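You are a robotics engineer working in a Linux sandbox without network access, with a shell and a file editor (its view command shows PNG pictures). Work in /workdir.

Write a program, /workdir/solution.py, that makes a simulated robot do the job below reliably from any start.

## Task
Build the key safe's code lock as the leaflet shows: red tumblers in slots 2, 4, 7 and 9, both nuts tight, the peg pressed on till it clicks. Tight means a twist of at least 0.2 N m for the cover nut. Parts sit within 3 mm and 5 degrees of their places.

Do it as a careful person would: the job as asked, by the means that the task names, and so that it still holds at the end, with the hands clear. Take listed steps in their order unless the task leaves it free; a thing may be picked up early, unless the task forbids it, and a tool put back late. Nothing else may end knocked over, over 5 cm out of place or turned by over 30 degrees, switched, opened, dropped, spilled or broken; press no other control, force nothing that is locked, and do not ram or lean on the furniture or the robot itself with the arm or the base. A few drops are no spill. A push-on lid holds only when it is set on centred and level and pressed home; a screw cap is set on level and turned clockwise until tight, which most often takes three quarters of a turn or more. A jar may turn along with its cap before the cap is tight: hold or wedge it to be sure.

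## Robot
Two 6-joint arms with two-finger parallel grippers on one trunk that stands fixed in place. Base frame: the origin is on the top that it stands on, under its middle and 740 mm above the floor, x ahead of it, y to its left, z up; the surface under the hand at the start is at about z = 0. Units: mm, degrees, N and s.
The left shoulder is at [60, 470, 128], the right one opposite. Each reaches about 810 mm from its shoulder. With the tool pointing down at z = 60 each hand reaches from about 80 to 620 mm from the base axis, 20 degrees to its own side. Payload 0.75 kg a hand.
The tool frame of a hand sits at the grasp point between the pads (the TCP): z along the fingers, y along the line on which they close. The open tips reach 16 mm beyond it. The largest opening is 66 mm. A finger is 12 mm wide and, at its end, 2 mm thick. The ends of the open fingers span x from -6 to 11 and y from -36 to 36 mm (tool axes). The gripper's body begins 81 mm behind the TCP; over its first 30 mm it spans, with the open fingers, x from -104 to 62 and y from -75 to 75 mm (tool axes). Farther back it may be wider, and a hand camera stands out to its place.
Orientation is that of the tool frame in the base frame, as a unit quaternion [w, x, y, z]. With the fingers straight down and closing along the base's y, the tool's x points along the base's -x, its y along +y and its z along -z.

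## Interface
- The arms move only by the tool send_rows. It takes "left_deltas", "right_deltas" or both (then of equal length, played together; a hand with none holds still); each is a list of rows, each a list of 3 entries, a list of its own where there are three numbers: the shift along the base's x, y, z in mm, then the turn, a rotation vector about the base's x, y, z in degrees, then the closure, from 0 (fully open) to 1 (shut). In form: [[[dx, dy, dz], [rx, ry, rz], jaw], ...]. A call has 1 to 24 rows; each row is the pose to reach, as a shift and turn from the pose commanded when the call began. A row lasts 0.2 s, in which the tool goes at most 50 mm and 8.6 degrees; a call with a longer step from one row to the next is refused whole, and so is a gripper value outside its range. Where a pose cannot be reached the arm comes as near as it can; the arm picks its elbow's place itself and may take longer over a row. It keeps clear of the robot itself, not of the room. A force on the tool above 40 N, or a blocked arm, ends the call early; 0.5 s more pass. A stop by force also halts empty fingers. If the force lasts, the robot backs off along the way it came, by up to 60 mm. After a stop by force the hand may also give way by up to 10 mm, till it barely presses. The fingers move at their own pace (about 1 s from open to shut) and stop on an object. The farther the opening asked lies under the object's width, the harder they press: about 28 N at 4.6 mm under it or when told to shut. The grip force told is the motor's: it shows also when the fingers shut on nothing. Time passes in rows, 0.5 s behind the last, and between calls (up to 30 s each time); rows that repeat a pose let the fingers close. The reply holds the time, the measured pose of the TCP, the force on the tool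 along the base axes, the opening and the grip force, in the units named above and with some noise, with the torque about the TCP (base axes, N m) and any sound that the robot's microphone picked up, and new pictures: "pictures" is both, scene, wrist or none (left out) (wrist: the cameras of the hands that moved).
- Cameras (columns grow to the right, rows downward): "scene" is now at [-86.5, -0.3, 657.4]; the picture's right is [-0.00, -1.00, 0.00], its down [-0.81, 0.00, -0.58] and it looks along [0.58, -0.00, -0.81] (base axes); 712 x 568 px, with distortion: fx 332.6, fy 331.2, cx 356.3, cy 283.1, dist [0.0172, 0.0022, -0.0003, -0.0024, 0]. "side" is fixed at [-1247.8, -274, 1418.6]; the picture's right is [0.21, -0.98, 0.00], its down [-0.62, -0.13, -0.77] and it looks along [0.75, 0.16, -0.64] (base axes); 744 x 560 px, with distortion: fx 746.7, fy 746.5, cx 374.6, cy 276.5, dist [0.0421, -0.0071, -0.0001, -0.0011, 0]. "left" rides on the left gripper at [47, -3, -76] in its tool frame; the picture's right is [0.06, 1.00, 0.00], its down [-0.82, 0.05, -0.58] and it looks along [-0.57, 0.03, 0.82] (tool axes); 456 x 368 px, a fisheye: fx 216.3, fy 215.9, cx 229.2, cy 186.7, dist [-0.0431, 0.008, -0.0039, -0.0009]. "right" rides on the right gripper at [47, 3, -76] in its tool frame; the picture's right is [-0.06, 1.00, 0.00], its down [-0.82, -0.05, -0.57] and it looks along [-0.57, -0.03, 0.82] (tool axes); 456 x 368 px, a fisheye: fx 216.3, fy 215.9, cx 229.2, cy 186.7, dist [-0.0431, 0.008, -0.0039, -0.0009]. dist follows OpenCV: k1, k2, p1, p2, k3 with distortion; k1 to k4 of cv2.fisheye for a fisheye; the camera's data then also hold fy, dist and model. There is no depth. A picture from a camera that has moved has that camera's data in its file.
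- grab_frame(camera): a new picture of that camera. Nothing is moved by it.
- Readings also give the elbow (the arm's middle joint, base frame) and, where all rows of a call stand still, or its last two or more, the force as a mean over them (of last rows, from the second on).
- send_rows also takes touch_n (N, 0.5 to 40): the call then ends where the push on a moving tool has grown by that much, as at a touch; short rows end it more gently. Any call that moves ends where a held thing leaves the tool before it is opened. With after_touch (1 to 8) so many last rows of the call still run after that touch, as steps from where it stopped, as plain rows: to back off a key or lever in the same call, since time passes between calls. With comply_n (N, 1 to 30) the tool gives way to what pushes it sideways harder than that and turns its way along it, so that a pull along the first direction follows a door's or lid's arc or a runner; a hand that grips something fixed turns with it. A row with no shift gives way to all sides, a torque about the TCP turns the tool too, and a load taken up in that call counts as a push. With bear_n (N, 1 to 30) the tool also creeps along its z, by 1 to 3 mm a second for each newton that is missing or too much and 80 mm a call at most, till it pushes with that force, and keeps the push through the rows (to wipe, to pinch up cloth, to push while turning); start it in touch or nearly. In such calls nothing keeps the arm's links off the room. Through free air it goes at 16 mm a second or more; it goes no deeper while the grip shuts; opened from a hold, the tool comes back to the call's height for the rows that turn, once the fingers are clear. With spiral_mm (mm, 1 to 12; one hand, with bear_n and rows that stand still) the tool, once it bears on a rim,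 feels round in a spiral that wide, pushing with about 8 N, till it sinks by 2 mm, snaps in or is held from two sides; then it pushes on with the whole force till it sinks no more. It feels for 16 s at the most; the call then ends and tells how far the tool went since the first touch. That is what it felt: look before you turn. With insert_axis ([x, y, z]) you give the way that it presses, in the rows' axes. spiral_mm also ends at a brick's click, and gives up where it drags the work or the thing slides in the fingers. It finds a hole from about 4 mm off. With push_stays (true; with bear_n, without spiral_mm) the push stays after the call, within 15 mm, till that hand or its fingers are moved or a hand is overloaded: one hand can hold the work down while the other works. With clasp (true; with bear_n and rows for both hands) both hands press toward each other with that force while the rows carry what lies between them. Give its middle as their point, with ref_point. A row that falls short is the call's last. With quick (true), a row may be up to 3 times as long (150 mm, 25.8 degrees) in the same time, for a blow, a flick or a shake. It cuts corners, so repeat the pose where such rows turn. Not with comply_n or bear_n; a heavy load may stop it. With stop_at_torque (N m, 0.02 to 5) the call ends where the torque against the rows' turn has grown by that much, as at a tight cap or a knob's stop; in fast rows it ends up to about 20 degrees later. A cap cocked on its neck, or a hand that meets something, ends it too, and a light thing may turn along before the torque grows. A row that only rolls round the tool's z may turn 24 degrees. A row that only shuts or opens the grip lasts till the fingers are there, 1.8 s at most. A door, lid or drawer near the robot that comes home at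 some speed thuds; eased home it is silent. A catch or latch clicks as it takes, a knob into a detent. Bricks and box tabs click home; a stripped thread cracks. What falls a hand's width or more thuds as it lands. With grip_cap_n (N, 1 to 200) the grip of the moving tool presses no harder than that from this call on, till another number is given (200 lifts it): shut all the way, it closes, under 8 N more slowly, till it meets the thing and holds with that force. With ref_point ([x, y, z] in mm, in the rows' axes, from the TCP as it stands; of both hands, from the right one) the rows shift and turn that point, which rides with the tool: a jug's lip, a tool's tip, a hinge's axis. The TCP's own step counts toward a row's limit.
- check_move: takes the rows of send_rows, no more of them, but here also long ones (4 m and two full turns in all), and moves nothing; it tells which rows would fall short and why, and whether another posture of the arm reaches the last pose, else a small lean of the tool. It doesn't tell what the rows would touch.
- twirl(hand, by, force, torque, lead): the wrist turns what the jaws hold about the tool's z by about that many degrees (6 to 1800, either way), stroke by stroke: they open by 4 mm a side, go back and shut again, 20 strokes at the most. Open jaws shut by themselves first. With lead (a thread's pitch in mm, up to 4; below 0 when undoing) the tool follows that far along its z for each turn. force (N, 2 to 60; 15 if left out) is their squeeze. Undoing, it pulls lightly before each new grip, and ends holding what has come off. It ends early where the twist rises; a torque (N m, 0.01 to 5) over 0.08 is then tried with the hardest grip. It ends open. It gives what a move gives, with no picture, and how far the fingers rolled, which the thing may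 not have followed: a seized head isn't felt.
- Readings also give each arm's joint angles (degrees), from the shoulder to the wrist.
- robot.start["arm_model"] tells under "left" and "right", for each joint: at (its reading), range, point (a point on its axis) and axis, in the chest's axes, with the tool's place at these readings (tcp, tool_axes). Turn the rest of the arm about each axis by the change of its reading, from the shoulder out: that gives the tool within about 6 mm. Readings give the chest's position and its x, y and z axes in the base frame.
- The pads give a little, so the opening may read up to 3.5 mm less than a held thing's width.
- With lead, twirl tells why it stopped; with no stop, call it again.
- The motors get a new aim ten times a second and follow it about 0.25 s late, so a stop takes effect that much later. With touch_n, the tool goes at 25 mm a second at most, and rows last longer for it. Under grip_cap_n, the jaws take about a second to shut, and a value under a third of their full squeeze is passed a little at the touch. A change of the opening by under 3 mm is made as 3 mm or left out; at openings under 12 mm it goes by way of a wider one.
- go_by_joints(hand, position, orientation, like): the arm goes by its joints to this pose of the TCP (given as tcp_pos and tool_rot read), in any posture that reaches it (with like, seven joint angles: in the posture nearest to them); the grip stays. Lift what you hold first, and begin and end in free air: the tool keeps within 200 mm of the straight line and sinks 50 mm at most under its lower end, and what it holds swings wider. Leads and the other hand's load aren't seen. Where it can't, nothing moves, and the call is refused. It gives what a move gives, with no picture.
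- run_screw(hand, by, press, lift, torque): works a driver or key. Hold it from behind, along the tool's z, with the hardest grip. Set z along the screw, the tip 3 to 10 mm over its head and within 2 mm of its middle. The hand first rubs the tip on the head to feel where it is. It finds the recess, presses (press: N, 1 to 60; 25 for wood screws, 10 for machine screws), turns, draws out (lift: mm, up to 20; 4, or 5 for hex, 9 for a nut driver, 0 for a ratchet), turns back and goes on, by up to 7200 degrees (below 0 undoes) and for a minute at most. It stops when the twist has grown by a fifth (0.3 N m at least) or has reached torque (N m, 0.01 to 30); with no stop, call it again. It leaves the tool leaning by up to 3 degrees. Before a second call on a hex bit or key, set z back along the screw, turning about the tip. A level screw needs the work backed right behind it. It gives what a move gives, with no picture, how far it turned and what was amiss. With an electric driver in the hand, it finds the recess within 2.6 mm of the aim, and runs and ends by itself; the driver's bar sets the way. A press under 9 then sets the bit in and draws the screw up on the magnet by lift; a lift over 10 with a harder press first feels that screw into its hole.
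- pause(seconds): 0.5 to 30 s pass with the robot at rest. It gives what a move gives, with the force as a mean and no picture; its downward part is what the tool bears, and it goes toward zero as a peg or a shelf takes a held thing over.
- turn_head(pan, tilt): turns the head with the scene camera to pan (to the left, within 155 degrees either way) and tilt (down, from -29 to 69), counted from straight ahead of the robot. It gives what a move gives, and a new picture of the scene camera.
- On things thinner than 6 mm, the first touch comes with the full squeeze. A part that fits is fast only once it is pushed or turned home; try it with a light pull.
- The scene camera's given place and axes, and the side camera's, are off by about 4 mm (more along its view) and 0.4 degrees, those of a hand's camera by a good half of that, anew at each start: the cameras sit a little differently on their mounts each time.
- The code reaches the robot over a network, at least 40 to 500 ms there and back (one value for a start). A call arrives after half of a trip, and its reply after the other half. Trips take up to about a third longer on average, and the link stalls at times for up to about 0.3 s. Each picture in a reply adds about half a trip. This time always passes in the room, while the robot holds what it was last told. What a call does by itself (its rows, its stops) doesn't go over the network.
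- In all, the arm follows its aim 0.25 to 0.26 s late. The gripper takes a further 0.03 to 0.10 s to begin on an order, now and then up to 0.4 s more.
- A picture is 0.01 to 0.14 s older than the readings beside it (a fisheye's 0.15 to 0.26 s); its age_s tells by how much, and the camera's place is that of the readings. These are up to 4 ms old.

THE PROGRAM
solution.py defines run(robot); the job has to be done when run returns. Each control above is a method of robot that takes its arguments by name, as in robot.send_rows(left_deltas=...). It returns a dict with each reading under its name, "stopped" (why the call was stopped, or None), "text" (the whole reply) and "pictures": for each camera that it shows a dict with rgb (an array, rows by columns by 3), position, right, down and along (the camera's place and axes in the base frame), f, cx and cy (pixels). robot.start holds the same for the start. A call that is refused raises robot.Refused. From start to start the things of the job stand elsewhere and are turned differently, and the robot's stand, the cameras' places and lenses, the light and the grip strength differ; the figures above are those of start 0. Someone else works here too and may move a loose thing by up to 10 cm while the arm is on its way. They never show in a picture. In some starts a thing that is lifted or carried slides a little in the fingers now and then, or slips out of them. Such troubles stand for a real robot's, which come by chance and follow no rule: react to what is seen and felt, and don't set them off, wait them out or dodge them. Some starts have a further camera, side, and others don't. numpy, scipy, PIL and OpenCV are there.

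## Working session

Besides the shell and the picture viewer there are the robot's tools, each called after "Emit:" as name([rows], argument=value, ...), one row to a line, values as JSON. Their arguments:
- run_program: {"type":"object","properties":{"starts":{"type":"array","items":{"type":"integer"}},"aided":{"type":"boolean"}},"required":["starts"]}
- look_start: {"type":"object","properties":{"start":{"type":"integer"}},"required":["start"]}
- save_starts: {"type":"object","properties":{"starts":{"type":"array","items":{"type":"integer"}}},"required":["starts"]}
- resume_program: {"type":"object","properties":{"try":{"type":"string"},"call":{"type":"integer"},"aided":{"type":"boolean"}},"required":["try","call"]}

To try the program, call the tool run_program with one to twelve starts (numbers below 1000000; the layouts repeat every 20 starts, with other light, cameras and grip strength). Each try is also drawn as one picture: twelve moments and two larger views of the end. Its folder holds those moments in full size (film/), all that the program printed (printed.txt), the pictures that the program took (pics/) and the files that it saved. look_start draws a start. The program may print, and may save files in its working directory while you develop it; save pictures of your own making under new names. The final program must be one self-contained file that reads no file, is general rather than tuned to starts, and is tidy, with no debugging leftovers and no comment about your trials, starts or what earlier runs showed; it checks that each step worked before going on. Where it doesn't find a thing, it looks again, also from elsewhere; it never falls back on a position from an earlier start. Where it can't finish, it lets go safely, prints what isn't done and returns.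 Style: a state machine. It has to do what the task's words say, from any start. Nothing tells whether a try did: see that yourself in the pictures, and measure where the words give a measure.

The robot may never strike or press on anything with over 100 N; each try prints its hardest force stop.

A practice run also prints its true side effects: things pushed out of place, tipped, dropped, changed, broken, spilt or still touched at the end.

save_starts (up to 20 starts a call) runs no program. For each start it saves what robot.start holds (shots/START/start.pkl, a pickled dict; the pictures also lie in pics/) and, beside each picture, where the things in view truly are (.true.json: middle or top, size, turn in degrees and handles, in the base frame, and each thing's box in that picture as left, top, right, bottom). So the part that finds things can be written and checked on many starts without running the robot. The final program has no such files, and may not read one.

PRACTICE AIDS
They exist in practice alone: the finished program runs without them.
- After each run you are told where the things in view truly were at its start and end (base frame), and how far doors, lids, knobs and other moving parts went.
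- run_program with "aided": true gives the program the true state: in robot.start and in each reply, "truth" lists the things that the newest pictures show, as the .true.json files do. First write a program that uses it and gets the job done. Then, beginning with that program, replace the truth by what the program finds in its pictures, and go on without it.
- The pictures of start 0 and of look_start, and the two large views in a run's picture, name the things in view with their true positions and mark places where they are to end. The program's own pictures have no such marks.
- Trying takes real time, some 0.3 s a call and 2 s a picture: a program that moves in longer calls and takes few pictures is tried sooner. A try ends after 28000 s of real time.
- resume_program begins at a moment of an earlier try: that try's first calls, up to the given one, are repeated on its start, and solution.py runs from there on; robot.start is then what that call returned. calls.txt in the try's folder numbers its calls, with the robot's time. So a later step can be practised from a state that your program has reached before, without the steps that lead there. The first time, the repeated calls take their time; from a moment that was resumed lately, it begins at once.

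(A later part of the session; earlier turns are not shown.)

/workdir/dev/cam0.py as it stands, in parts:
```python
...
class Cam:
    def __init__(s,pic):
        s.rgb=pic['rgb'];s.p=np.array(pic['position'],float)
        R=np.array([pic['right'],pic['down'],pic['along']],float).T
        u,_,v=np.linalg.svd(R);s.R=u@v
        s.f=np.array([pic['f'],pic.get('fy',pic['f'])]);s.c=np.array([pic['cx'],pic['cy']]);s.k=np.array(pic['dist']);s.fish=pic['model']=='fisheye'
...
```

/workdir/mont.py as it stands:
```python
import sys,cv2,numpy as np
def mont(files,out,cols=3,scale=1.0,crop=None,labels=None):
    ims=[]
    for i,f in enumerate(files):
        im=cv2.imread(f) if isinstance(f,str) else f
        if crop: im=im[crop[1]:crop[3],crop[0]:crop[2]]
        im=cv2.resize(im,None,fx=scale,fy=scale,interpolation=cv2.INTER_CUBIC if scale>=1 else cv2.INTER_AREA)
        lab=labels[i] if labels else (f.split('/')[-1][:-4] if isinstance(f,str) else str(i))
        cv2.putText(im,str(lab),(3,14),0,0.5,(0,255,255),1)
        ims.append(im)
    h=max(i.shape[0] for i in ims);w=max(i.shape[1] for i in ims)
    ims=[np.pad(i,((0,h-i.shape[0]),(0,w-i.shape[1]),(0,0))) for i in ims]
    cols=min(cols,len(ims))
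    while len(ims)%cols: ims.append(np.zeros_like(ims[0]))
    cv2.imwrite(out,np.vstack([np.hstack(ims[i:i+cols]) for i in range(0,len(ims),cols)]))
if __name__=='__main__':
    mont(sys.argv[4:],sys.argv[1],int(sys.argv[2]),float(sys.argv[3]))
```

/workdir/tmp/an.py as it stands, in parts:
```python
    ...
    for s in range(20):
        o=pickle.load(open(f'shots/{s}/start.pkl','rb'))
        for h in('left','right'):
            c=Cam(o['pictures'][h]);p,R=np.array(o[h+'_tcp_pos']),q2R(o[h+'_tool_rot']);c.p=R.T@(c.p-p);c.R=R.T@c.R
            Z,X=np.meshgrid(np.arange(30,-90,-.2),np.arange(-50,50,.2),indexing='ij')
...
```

View /workdir/tmp/a.png

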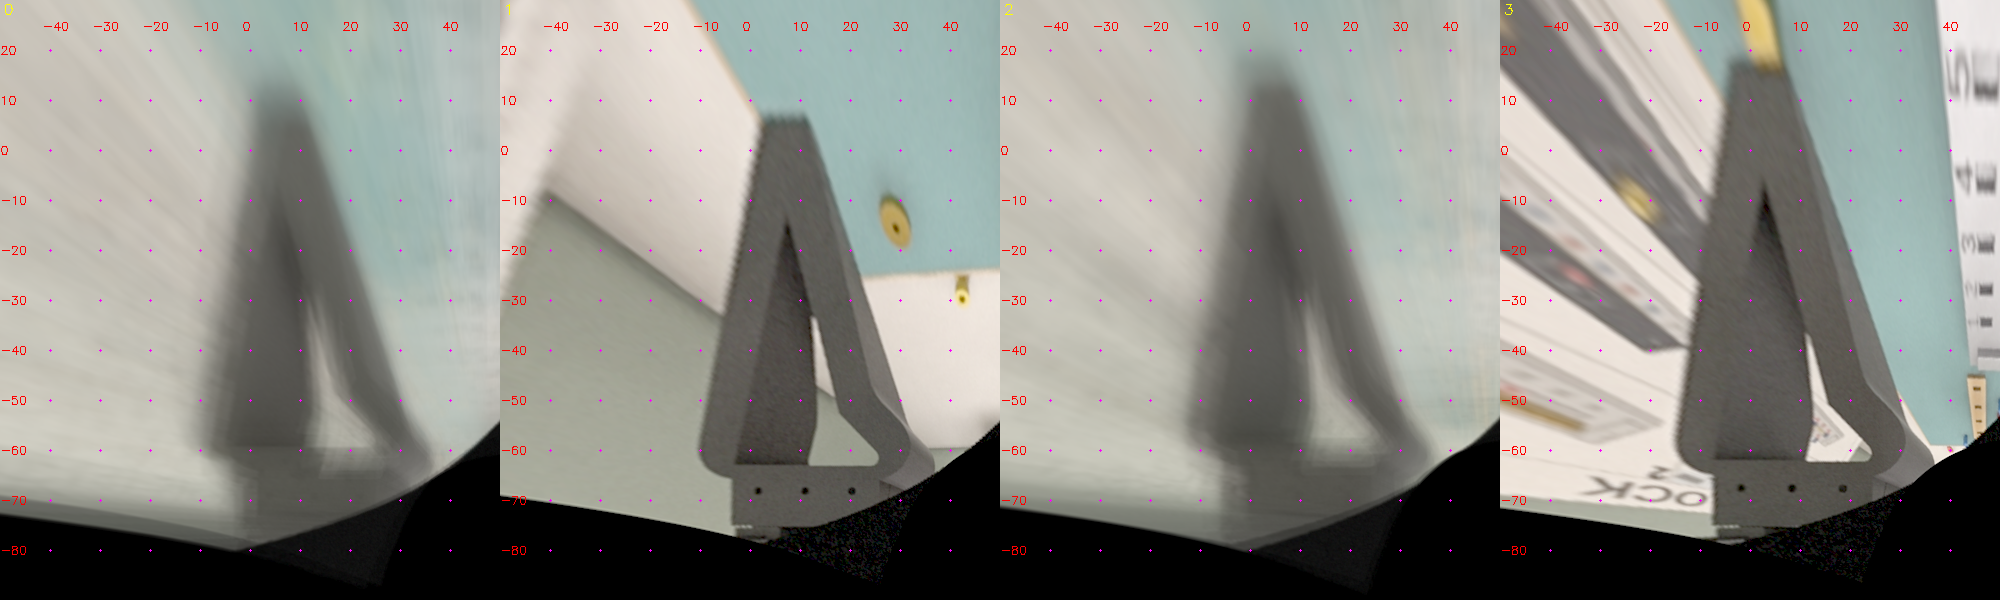

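View /workdir/tmp/b.png

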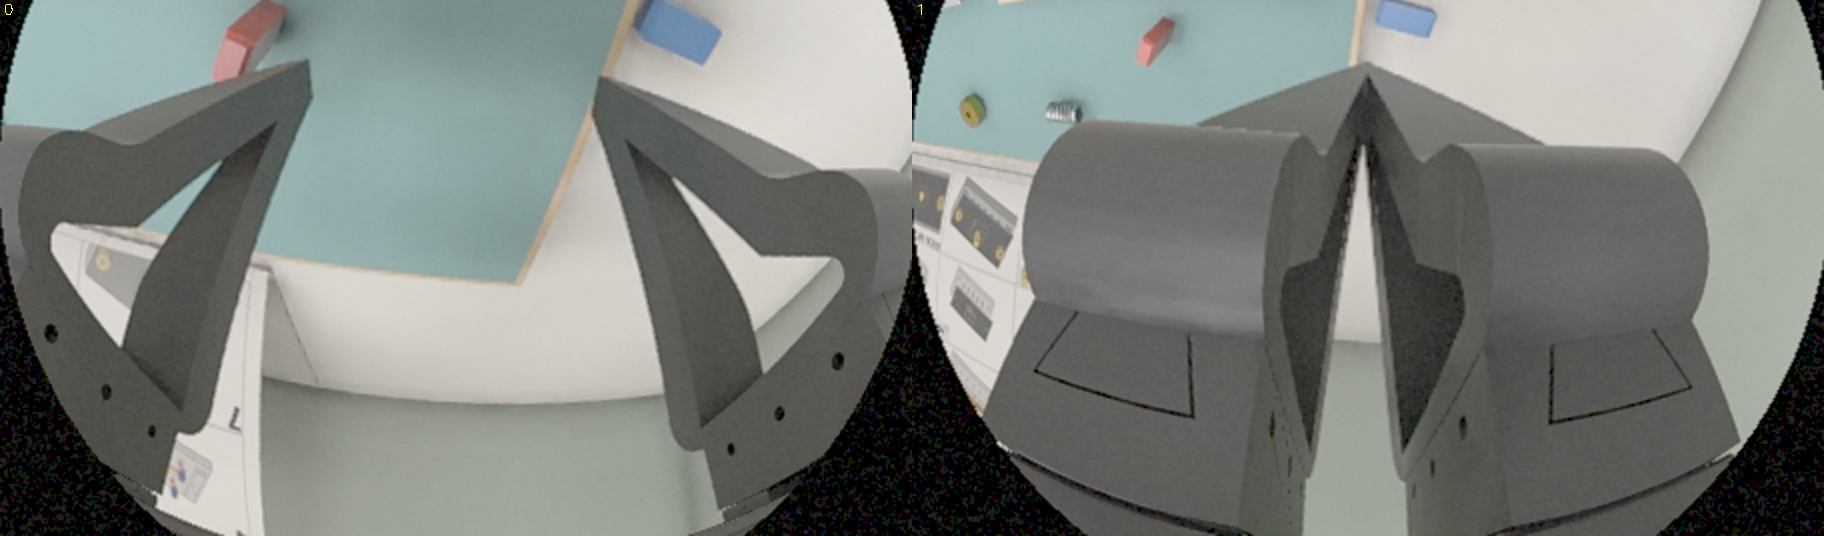

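```bash
cd /workdir && mkdir -p src && cat > src/10_geometry.py <<'E'
"""Builds the key safe's code lock with two arms.

Poses are 4x4 matrices in mm and degrees. Unless named otherwise they are in the board frame:
its origin is on the table under the middle of the lock body, its axes are the board's.
"""
import itertools
from dataclasses import dataclass, field

import cv2
import numpy as np
from scipy.spatial import ConvexHull
from scipy.spatial.transform import Rotation

inv = np.linalg.inv
norm = np.linalg.norm
X, Y, Z = 0, 1, 2


# ---------------------------------------------------------------- geometry

def shift(x=0.0, y=0.0, z=0.0):
    x, y, z = np.broadcast_arrays(x, y, z)
    pose = np.tile(np.eye(4), x.shape + (1, 1))
    pose[..., :3, 3] = np.stack([x, y, z], -1)
    return pose


def turn(axis, degrees):
    angle = np.radians(degrees)
    pose = np.tile(np.eye(4), np.shape(angle) + (1, 1))
    i, j = (axis + 1) % 3, (axis + 2) % 3
    pose[..., i, i] = pose[..., j, j] = np.cos(angle)
    pose[..., j, i] = np.sin(angle)
    pose[..., i, j] = -np.sin(angle)
    return pose


def twist(vector):
    """The pose given by a shift and a rotation vector."""
    pose = np.eye(4)
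    pose[:3, :3] = cv2.Rodrigues(np.radians(vector[3:6]))[0]
    pose[:3, 3] = vector[:3]
    return pose


def untwist(pose):
    return np.r_[pose[:3, 3], Rotation.from_matrix(pose[:3, :3]).as_rotvec(degrees=True)]


def nudge(pose, vector):
    """The pose shifted along, and turned on the spot about, the axes of its parent frame."""
    moved = twist(vector)
    moved[:3, :3] = moved[:3, :3] @ pose[:3, :3]
    moved[:3, 3] += pose[:3, 3]
    return moved


def gap(start, end):
    """The vector that nudges one pose onto another."""
    return np.r_[end[:3, 3] - start[:3, 3], untwist(end @ inv(start))[3:]]


def carry(pose, points):
    return np.atleast_2d(points) @ np.swapaxes(pose[..., :3, :3], -1, -2) + pose[..., None, :3, 3]


def unit(vectors):
    return vectors / (norm(vectors, axis=-1, keepdims=True) + 1e-12)


def solve(residuals, x, prior, scale, steps=3):
    """Robust least squares with a zero-mean prior; gives the solution and its information."""
    for _ in range(steps):
        r = residuals(x)
        jacobian = np.array([residuals(x + step) - r for step in np.eye(len(x)) * 0.01]).T * 100
        weighted = jacobian.T / (1 + (r / scale) ** 2)
        information = weighted @ jacobian
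        x = x - np.linalg.solve(information + prior, weighted @ r + prior @ x)
    return x, information


E
cat > src/20_view.py <<'E'
# ---------------------------------------------------------------- pictures

class View:
    """One picture with its lens and the pose of its camera."""

    def __init__(self, picture):
        self.rgb = cv2.GaussianBlur(np.asarray(picture["rgb"], np.float32), (0, 0), 0.7)
        self.focal = np.array([picture["f"], picture.get("fy", picture["f"])])
        self.centre = np.array([picture["cx"], picture["cy"]])
        self.fisheye = picture.get("model") == "fisheye"
        self.dist = np.array(picture.get("dist", [0] * 5), float)
        axes = np.array([picture["right"], picture["down"], picture["along"]]).T
        self.pose = shift(*picture["position"])
        self.pose[:3, :3] = Rotation.from_matrix(axes).as_matrix()
        self.clear = np.ones(self.rgb.shape[:2], np.uint8)
        if self.fisheye:
            rows, columns = np.indices(self.clear.shape)
            self.clear[np.hypot(columns - self.centre[0], rows - self.centre[1]) > self.focal[0]] = 0

    def project(self, points, pose=None):
        pose = self.pose if pose is None else pose
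        p = (points - pose[:3, 3]) @ pose[:3, :3]
        k = self.dist
        if self.fisheye:
            r = np.hypot(p[..., 0], p[..., 1]) + 1e-9
            angle = np.arctan2(r, p[..., 2])
            a = np.minimum(angle, 1.3) ** 2
            bent = angle * (1 + a * (k[0] + a * (k[1] + a * (k[2] + a * k[3]))))
            return p[..., :2] * (bent / r)[..., None] * self.focal + self.centre
        depth = np.maximum(p[..., 2], 0.25 * norm(p, axis=-1))
        x, y = p[..., 0] / depth, p[..., 1] / depth
        r = x * x + y * y
        gain = 1 + r * (k[0] + r * (k[1] + r * k[4]))
        return np.stack([x * gain + 2 * k[2] * x * y + k[3] * (r + 2 * x * x),
                         y * gain + 2 * k[3] * x * y + k[2] * (r + 2 * y * y)], -1) * self.focal + self.centre

    def rays(self, pixels):
        plane = ((np.reshape(pixels, (-1, 1, 2)) - self.centre) / self.focal).astype(float)
        undistort = cv2.fisheye.undistortPoints if self.fisheye else cv2.undistortPoints
        plane = undistort(plane, np.eye(3), self.dist)[:, 0]
        return unit(np.c_[plane, np.ones(len(plane))]) @ self.pose[:3, :3].T

    def hit(self, pixels, height):
        """Where the pixels' rays meet the level plane at that height."""
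        rays, eye = self.rays(pixels), self.pose[:3, 3]
        return eye + rays * ((height - eye[2]) / np.minimum(rays[:, 2], -1e-3))[:, None]


def sample(image, pixels):
    grid = np.reshape(pixels, (-1, pixels.shape[-2], 2)).astype(np.float32) if pixels.size else None
    if grid is None:
        return np.zeros(pixels.shape[:-1] + image.shape[2:], image.dtype)
    return cv2.remap(image, grid, None, cv2.INTER_LINEAR).reshape(pixels.shape[:-1] + image.shape[2:])


def edge_normals(view, points, tangents, outwards, pose=None):
    """Pixels of edge points, their normals in the picture and the pixels per mm along those."""
    pixels = view.project(points, pose)
    along = view.project(points + 0.1 * tangents, pose) - pixels
    normals = unit(np.c_[along[:, 1], -along[:, 0]])
    gain = 10 * np.sum((view.project(points + 0.1 * outwards, pose) - pixels) * normals, 1)
    return pixels, normals * np.sign(gain)[:, None], np.abs(gain)


def seek_edges(image, pixels, normals, reach):
    """Where the image falls most steeply along each normal, and how steeply (0: nowhere)."""
    steps = np.arange(-reach - 1, reach + 1.01, 0.5)
    profile = sample(image, pixels[:, None] + normals[:, None] * steps[:, None])
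    fall = (profile[:, :-4] - profile[:, 4:]) / 2
    best = fall.argmax(1)
    inner = best.clip(1, fall.shape[1] - 2)
    before, peak, after = (fall[np.arange(len(best)), inner + i] for i in (-1, 0, 1))
    offset = steps[2:-2][inner] + (0.25 * (before - after) / np.minimum(before - 2 * peak + after, -1e-6)).clip(-1, 1)
    return pixels + normals * offset[:, None], np.where(best == inner, peak, 0)


E
cat > dev/fingerba.py <<'E'
import pickle,sys,glob,json
sys.path.insert(0,'.');from mont import mont
for f in('10_geometry','20_view'): exec(open(f'src/{f}.py').read())
np.set_printoptions(precision=2,suppress=True,linewidth=200)
def tool(o,h):
    q=o[h+'_tool_rot'];T=shift(*o[h+'_tcp_pos']);T[:3,:3]=Rotation.from_quat([*q[1:],q[0]]).as_matrix();return T
PAR=np.array([-3,0,-17,3, 7,2,22,18, 28,-52, 16.])
def model(p,op):
    a0=[p[0],p[1],p[10]];a1=[p[2],p[3],-55];b0=[p[4],p[5],p[10]];b1=[p[6],p[7],-40];t=[p[4],p[1],p[10]]
    segs=[(a0,a1,[1,1,0],np.linspace(.05,.9,30)),(b0,b1,[0,-1,0],np.linspace(.06,.7,20)),(a0,t,[0,0,-1],np.linspace(.25,.75,5)),([p[8],7,p[9]],[p[8],16,p[9]],[-1,0,-1],np.linspace(0,1,8))]
    if op<20: segs=[(a0,a1,[1,1,0],np.linspace(.45,.9,30)),segs[1],segs[3]]
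    P,T,N=[],[],[]
    for s in(1,-1):
        for a,b,n,ts in segs:
            a=np.array(a,float);b=np.array(b,float)
            for t in ts: P.append((a+(b-a)*t+[0,op/2,0])*[1,s,1]);T.append(unit(b-a)*[1,s,1]);N.append(np.array(n)*[1,s,1])
    return np.array(P),np.array(T),np.array(N,float)
G={}
for s in range(20):
    o=pickle.load(open(f'shots/{s}/start.pkl','rb'))
    for h in('left','right'):
        v=View(o['pictures'][h]);v.pose=inv(tool(o,h))@v.pose;v.op=o[h+'_opening'];G[s,h]=[v]
o=pickle.load(open(f'shots/0/start.pkl','rb'))
pic=dict(o['pictures']['left']);pic['rgb']=cv2.imread('runs/002_start0/pics/024_left.png')[...,::-1]
v=View(pic);v.pose=G[0,'left'][0].pose;v.op=0;G[0,'left'].append(v)
prior=np.diag(1/np.array([2,2,2,.25,.25,.25])**2)*.5
XS={}
for k,vs in G.items():
    for v in vs: v.f=np.sqrt(np.minimum(v.rgb.max(2),150))
    v=vs[0];P,T,N=model(PAR,v.op);_,n,_=edge_normals(v,P,T,N)
    g=np.array(list(itertools.product(np.arange(-7,7.1,1),repeat=3)))
    uv=v.project(P[None]-g[:,None])
    sc=(sample(v.f,uv-3*n)-1.5*sample(v.f,uv+3*n)).mean(1)
    XS[k]=np.r_[g[sc.argmax()],0,0,0]
for it,reach in enumerate((8,8,6,5,4,3,3,2,2,2)):
    H=np.eye(len(PAR))*.01;gr=np.zeros(len(PAR));rs=[]
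    for k,vs in G.items():
        ms=[]
        for v in vs:
            P,T,N=model(PAR,v.op);uv,n,_=edge_normals(v,P,T,N,nudge(v.pose,XS[k]));e,st=seek_edges(v.f if it<6 else v.rgb.mean(2)/10,uv,n,reach);ok=(st>.25)&(sample(v.clear,uv)>0);ms.append((v,ok,e[ok],n[ok]))
        def res(x,Ps): return np.concatenate([((v.project(P[ok],nudge(v.pose,x))-e)*n).sum(1) for P,(v,ok,e,n) in zip(Ps,ms)])
        Ps=[model(PAR,v.op)[0] for v in vs]
        x=XS[k]=solve(lambda x:res(x,Ps),XS[k],prior,reach/4)[0]
        r=res(x,Ps);rs.append(np.median(np.abs(r)));w=np.sqrt(1/(1+(r/(reach/4))**2))
        J=np.array([res(x+d*.01,Ps)-r for d in np.eye(6)]).T*100*w[:,None];K=np.array([res(x,[model(PAR+d*.01,v.op)[0] for v in vs])-r for d in np.eye(len(PAR))]).T*100*w[:,None]
        J=np.r_[J,np.sqrt(prior)];K=np.r_[K,np.zeros((6,len(PAR)))];r=np.r_[r*w,np.sqrt(prior)@x]
        K-=J@np.linalg.lstsq(J,K,rcond=None)[0];H+=K.T@K;gr+=K.T@r
    PAR-=np.linalg.solve(H,gr);print(PAR,np.median(rs),np.max(rs))
for h in('left','right'):
    a=np.array([x for k,x in XS.items() if k[1]==h]);print(a.mean(0),a.std(0),np.abs(a).max(0))
ims=[]
for k in((0,'left'),(1,'right'),(7,'left')):
  for v in G[k]:
    im=cv2.resize(((v.rgb[...,::-1]/255)**.6*255).astype('uint8'),None,fx=2,fy=2,interpolation=cv2.INTER_CUBIC)
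    for u in v.project(model(PAR,v.op)[0],nudge(v.pose,XS[k])): cv2.circle(im,tuple((((u+.5)*2-.5)*16).astype(int)),16,(255,0,255),-1,16,4)
    ims.append(im[200:])
mont(ims,'tmp/a.png',2)
E
time python dev/fingerba.py
```

```text
[  1.79  -1.11 -22.2    5.53  10.53   2.11  21.75  22.07  31.24 -52.6   11.79] 0.9490296711362575 1.4292008360515778
[  1.4   -0.85 -22.92   5.75  10.46   1.59  21.54  22.16  30.66 -50.4   12.53] 0.24156429154581838 0.4554803727567071
[  1.93  -1.23 -23.25   5.91  10.58   2.4   21.43  22.22  28.93 -48.36  11.4 ] 0.19519149818200837 0.36185452966409504
[  1.83  -1.15 -23.22   5.89  10.69   1.81  20.97  23.89  26.86 -45.65  11.68] 0.18944938879601542 0.30121718838212186
[  1.48  -0.91 -22.96   5.75  10.59   1.36  20.95  24.    25.47 -43.98  12.35] 0.1810543582696696 0.2713654888366598
[  1.43  -0.87 -22.94   5.74  10.6    1.17  20.97  23.91  25.23 -43.84  12.47] 0.1580071268638463 0.2795716821254111
[  1.15  -0.9  -23.06   5.68  10.61   1.16  21.17  23.66  25.53 -44.18  12.78] 0.1604190432926922 0.3111568541164318
[  1.11  -0.89 -23.04   5.66  10.57   1.24  21.23  23.49  25.5  -44.08  12.81] 0.11123517477270359 0.20434900235544615
[  1.11  -0.89 -23.02   5.67  10.6    1.2   21.24  23.45  25.42 -43.96  12.78] 0.09605213842460124 0.20487178625399646
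[  1.13  -0.9  -23.04   5.67  10.6    1.19  21.22  23.5   25.36 -43.88  12.77] 0.09147244920939285 0.19401508477682033
[ 0.15  0.44  0.72 -0.17 -0.03 -0.09] [2.21 1.23 2.47 0.14 0.13 0.09] [4.13 2.66 5.71 0.42 0.32 0.24]
[-0.13  1.03 -0.72 -0.03  0.02  0.1 ] [1.73 1.47 2.54 0.12 0.15 0.13] [3.87 4.57 6.17 0.24 0.32 0.48]
real	0m9.673s
user	0m9.796s
sys	0m0.124s
```

View /workdir/tmp/a.png

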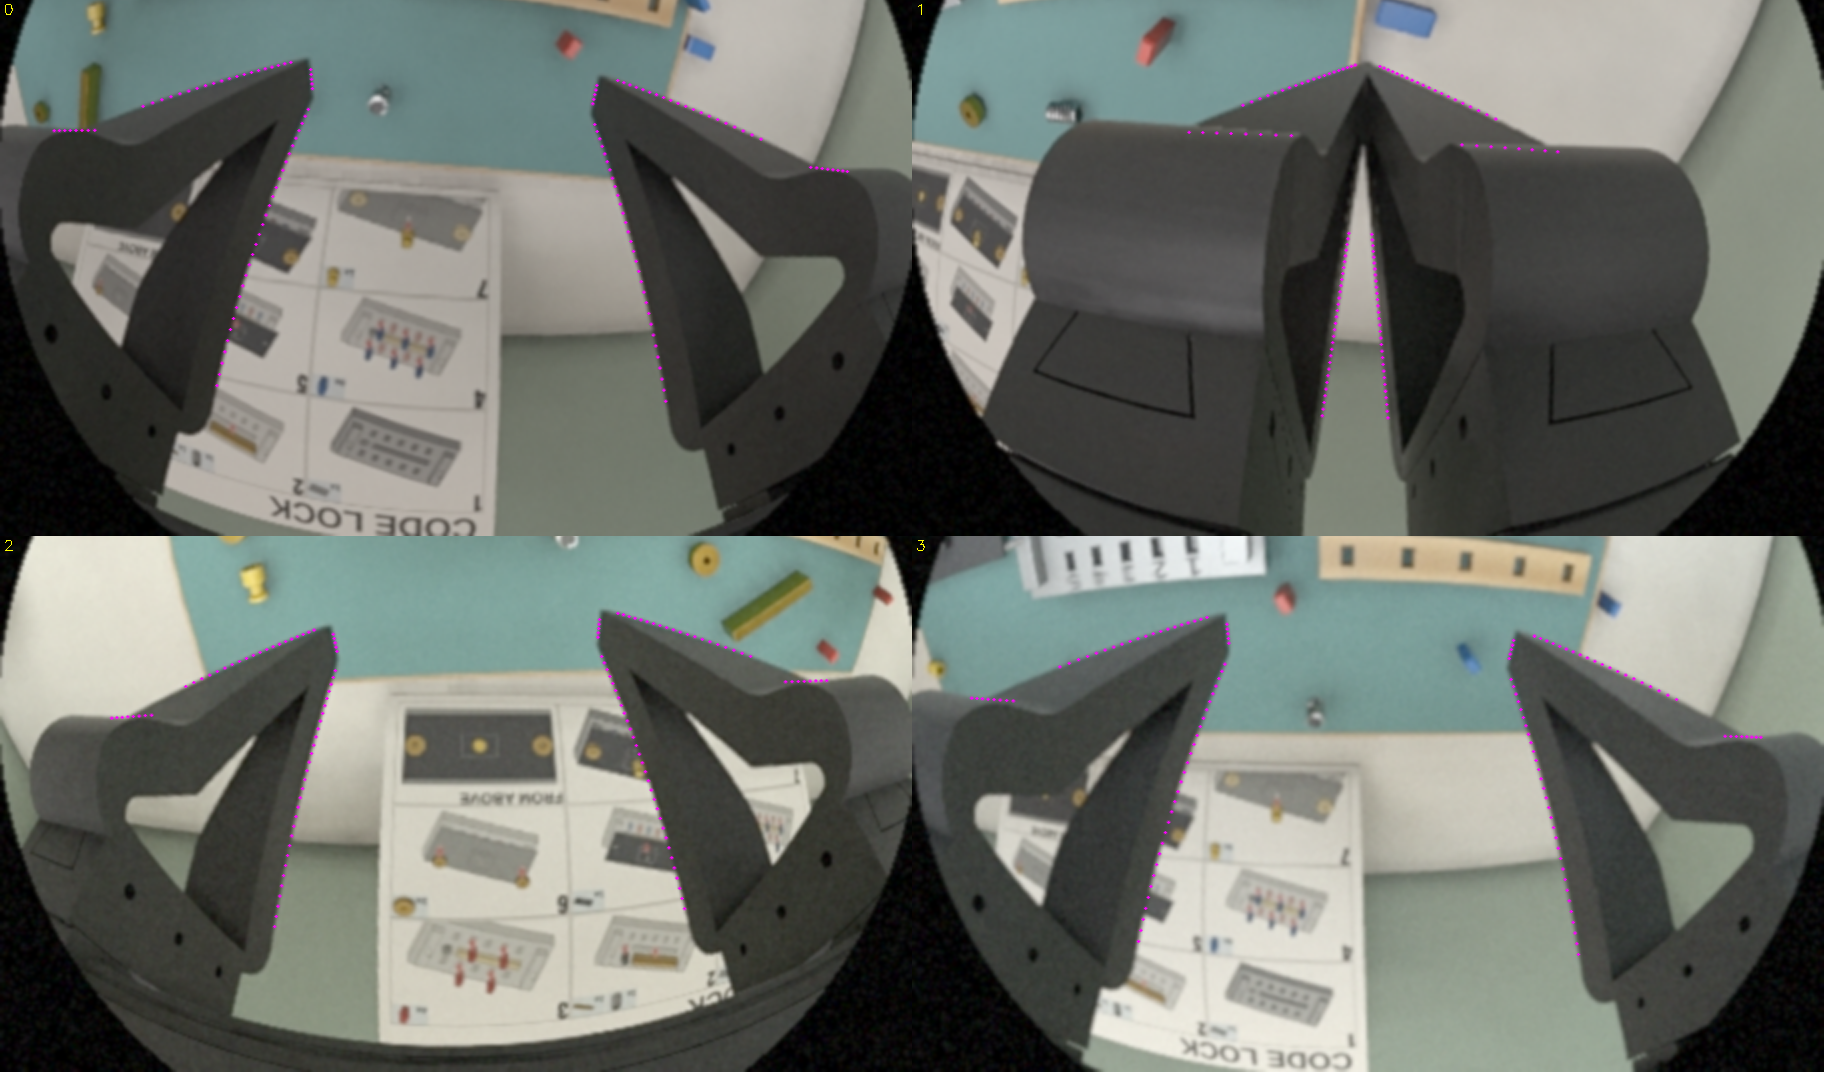

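```bash
cd /workdir && df -h . | tail -1; cat runs/010_start2/calls.txt | head -30; ls runs/010_start2; python - <<'E'
import pickle,glob,collections,re
c=collections.Counter()
for f in glob.glob('runs/*/log.pkl'):
    for e in pickle.load(open(f,'rb')):
        try: t=e['o']['text']
        except: continue
        for l in t.split('\n'):
            if not l.startswith(('clock','left_','right_','chest','head pan')): c[re.sub(r'-?[\d.]+','#',l)[:400]]+=1
for k,v in c.most_common(30): print(v,k)
E
```

```text
/dev/vda        252G  1.8G   80G   3% /
1 1.6 s send_rows
2 3.6 s send_rows
3 4.4 s send_rows
4 5.2 s send_rows
5 6.1 s send_rows
6 6.9 s send_rows
7 7.7 s send_rows
8 8.5 s send_rows
9 9.3 s send_rows
10 10.2 s send_rows
11 11.0 s send_rows
12 11.8 s send_rows
13 12.6 s send_rows
14 13.4 s send_rows
15 14.2 s send_rows
16 15.1 s send_rows
17 17.3 s send_rows
18 19.5 s send_rows
19 21.8 s send_rows
20 24.1 s send_rows
21 26.3 s send_rows
22 28.5 s send_rows
23 30.7 s send_rows
24 33.0 s send_rows
25 35.2 s send_rows
26 37.4 s send_rows
27 39.6 s send_rows
28 41.9 s send_rows
29 44.1 s send_rows
30 46.3 s send_rows
calls.txt
film
film.png
log.pkl
pics
printed.txt
solution.py
745 left joints allow a turn about the tool's z of: [#, #]
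120 right joints allow a turn about the tool's z of: [#, #]
36 hardest press of base, trunk or arm so far: # N
36 stops so far: #
10 the right upper arm leant on something, up to # N
7 the left upper arm leant on something, up to # N
4 stopped in row # (left hand): the arm was blocked (upper arm on something outside); the commanded pose is now the measured one
4 stopped in row # (right hand): the arm was blocked (upper arm on something outside); the commanded pose is now the measured one
4 heard: thud
```

```bash
cd /workdir && python mont.py tmp/a.png 3 .9 runs/005_start{0,1,2,4}/pics/002_scene.png shots/18/pics/*scene.png start0/pics/000_side.png
```

```text
(no output)
```

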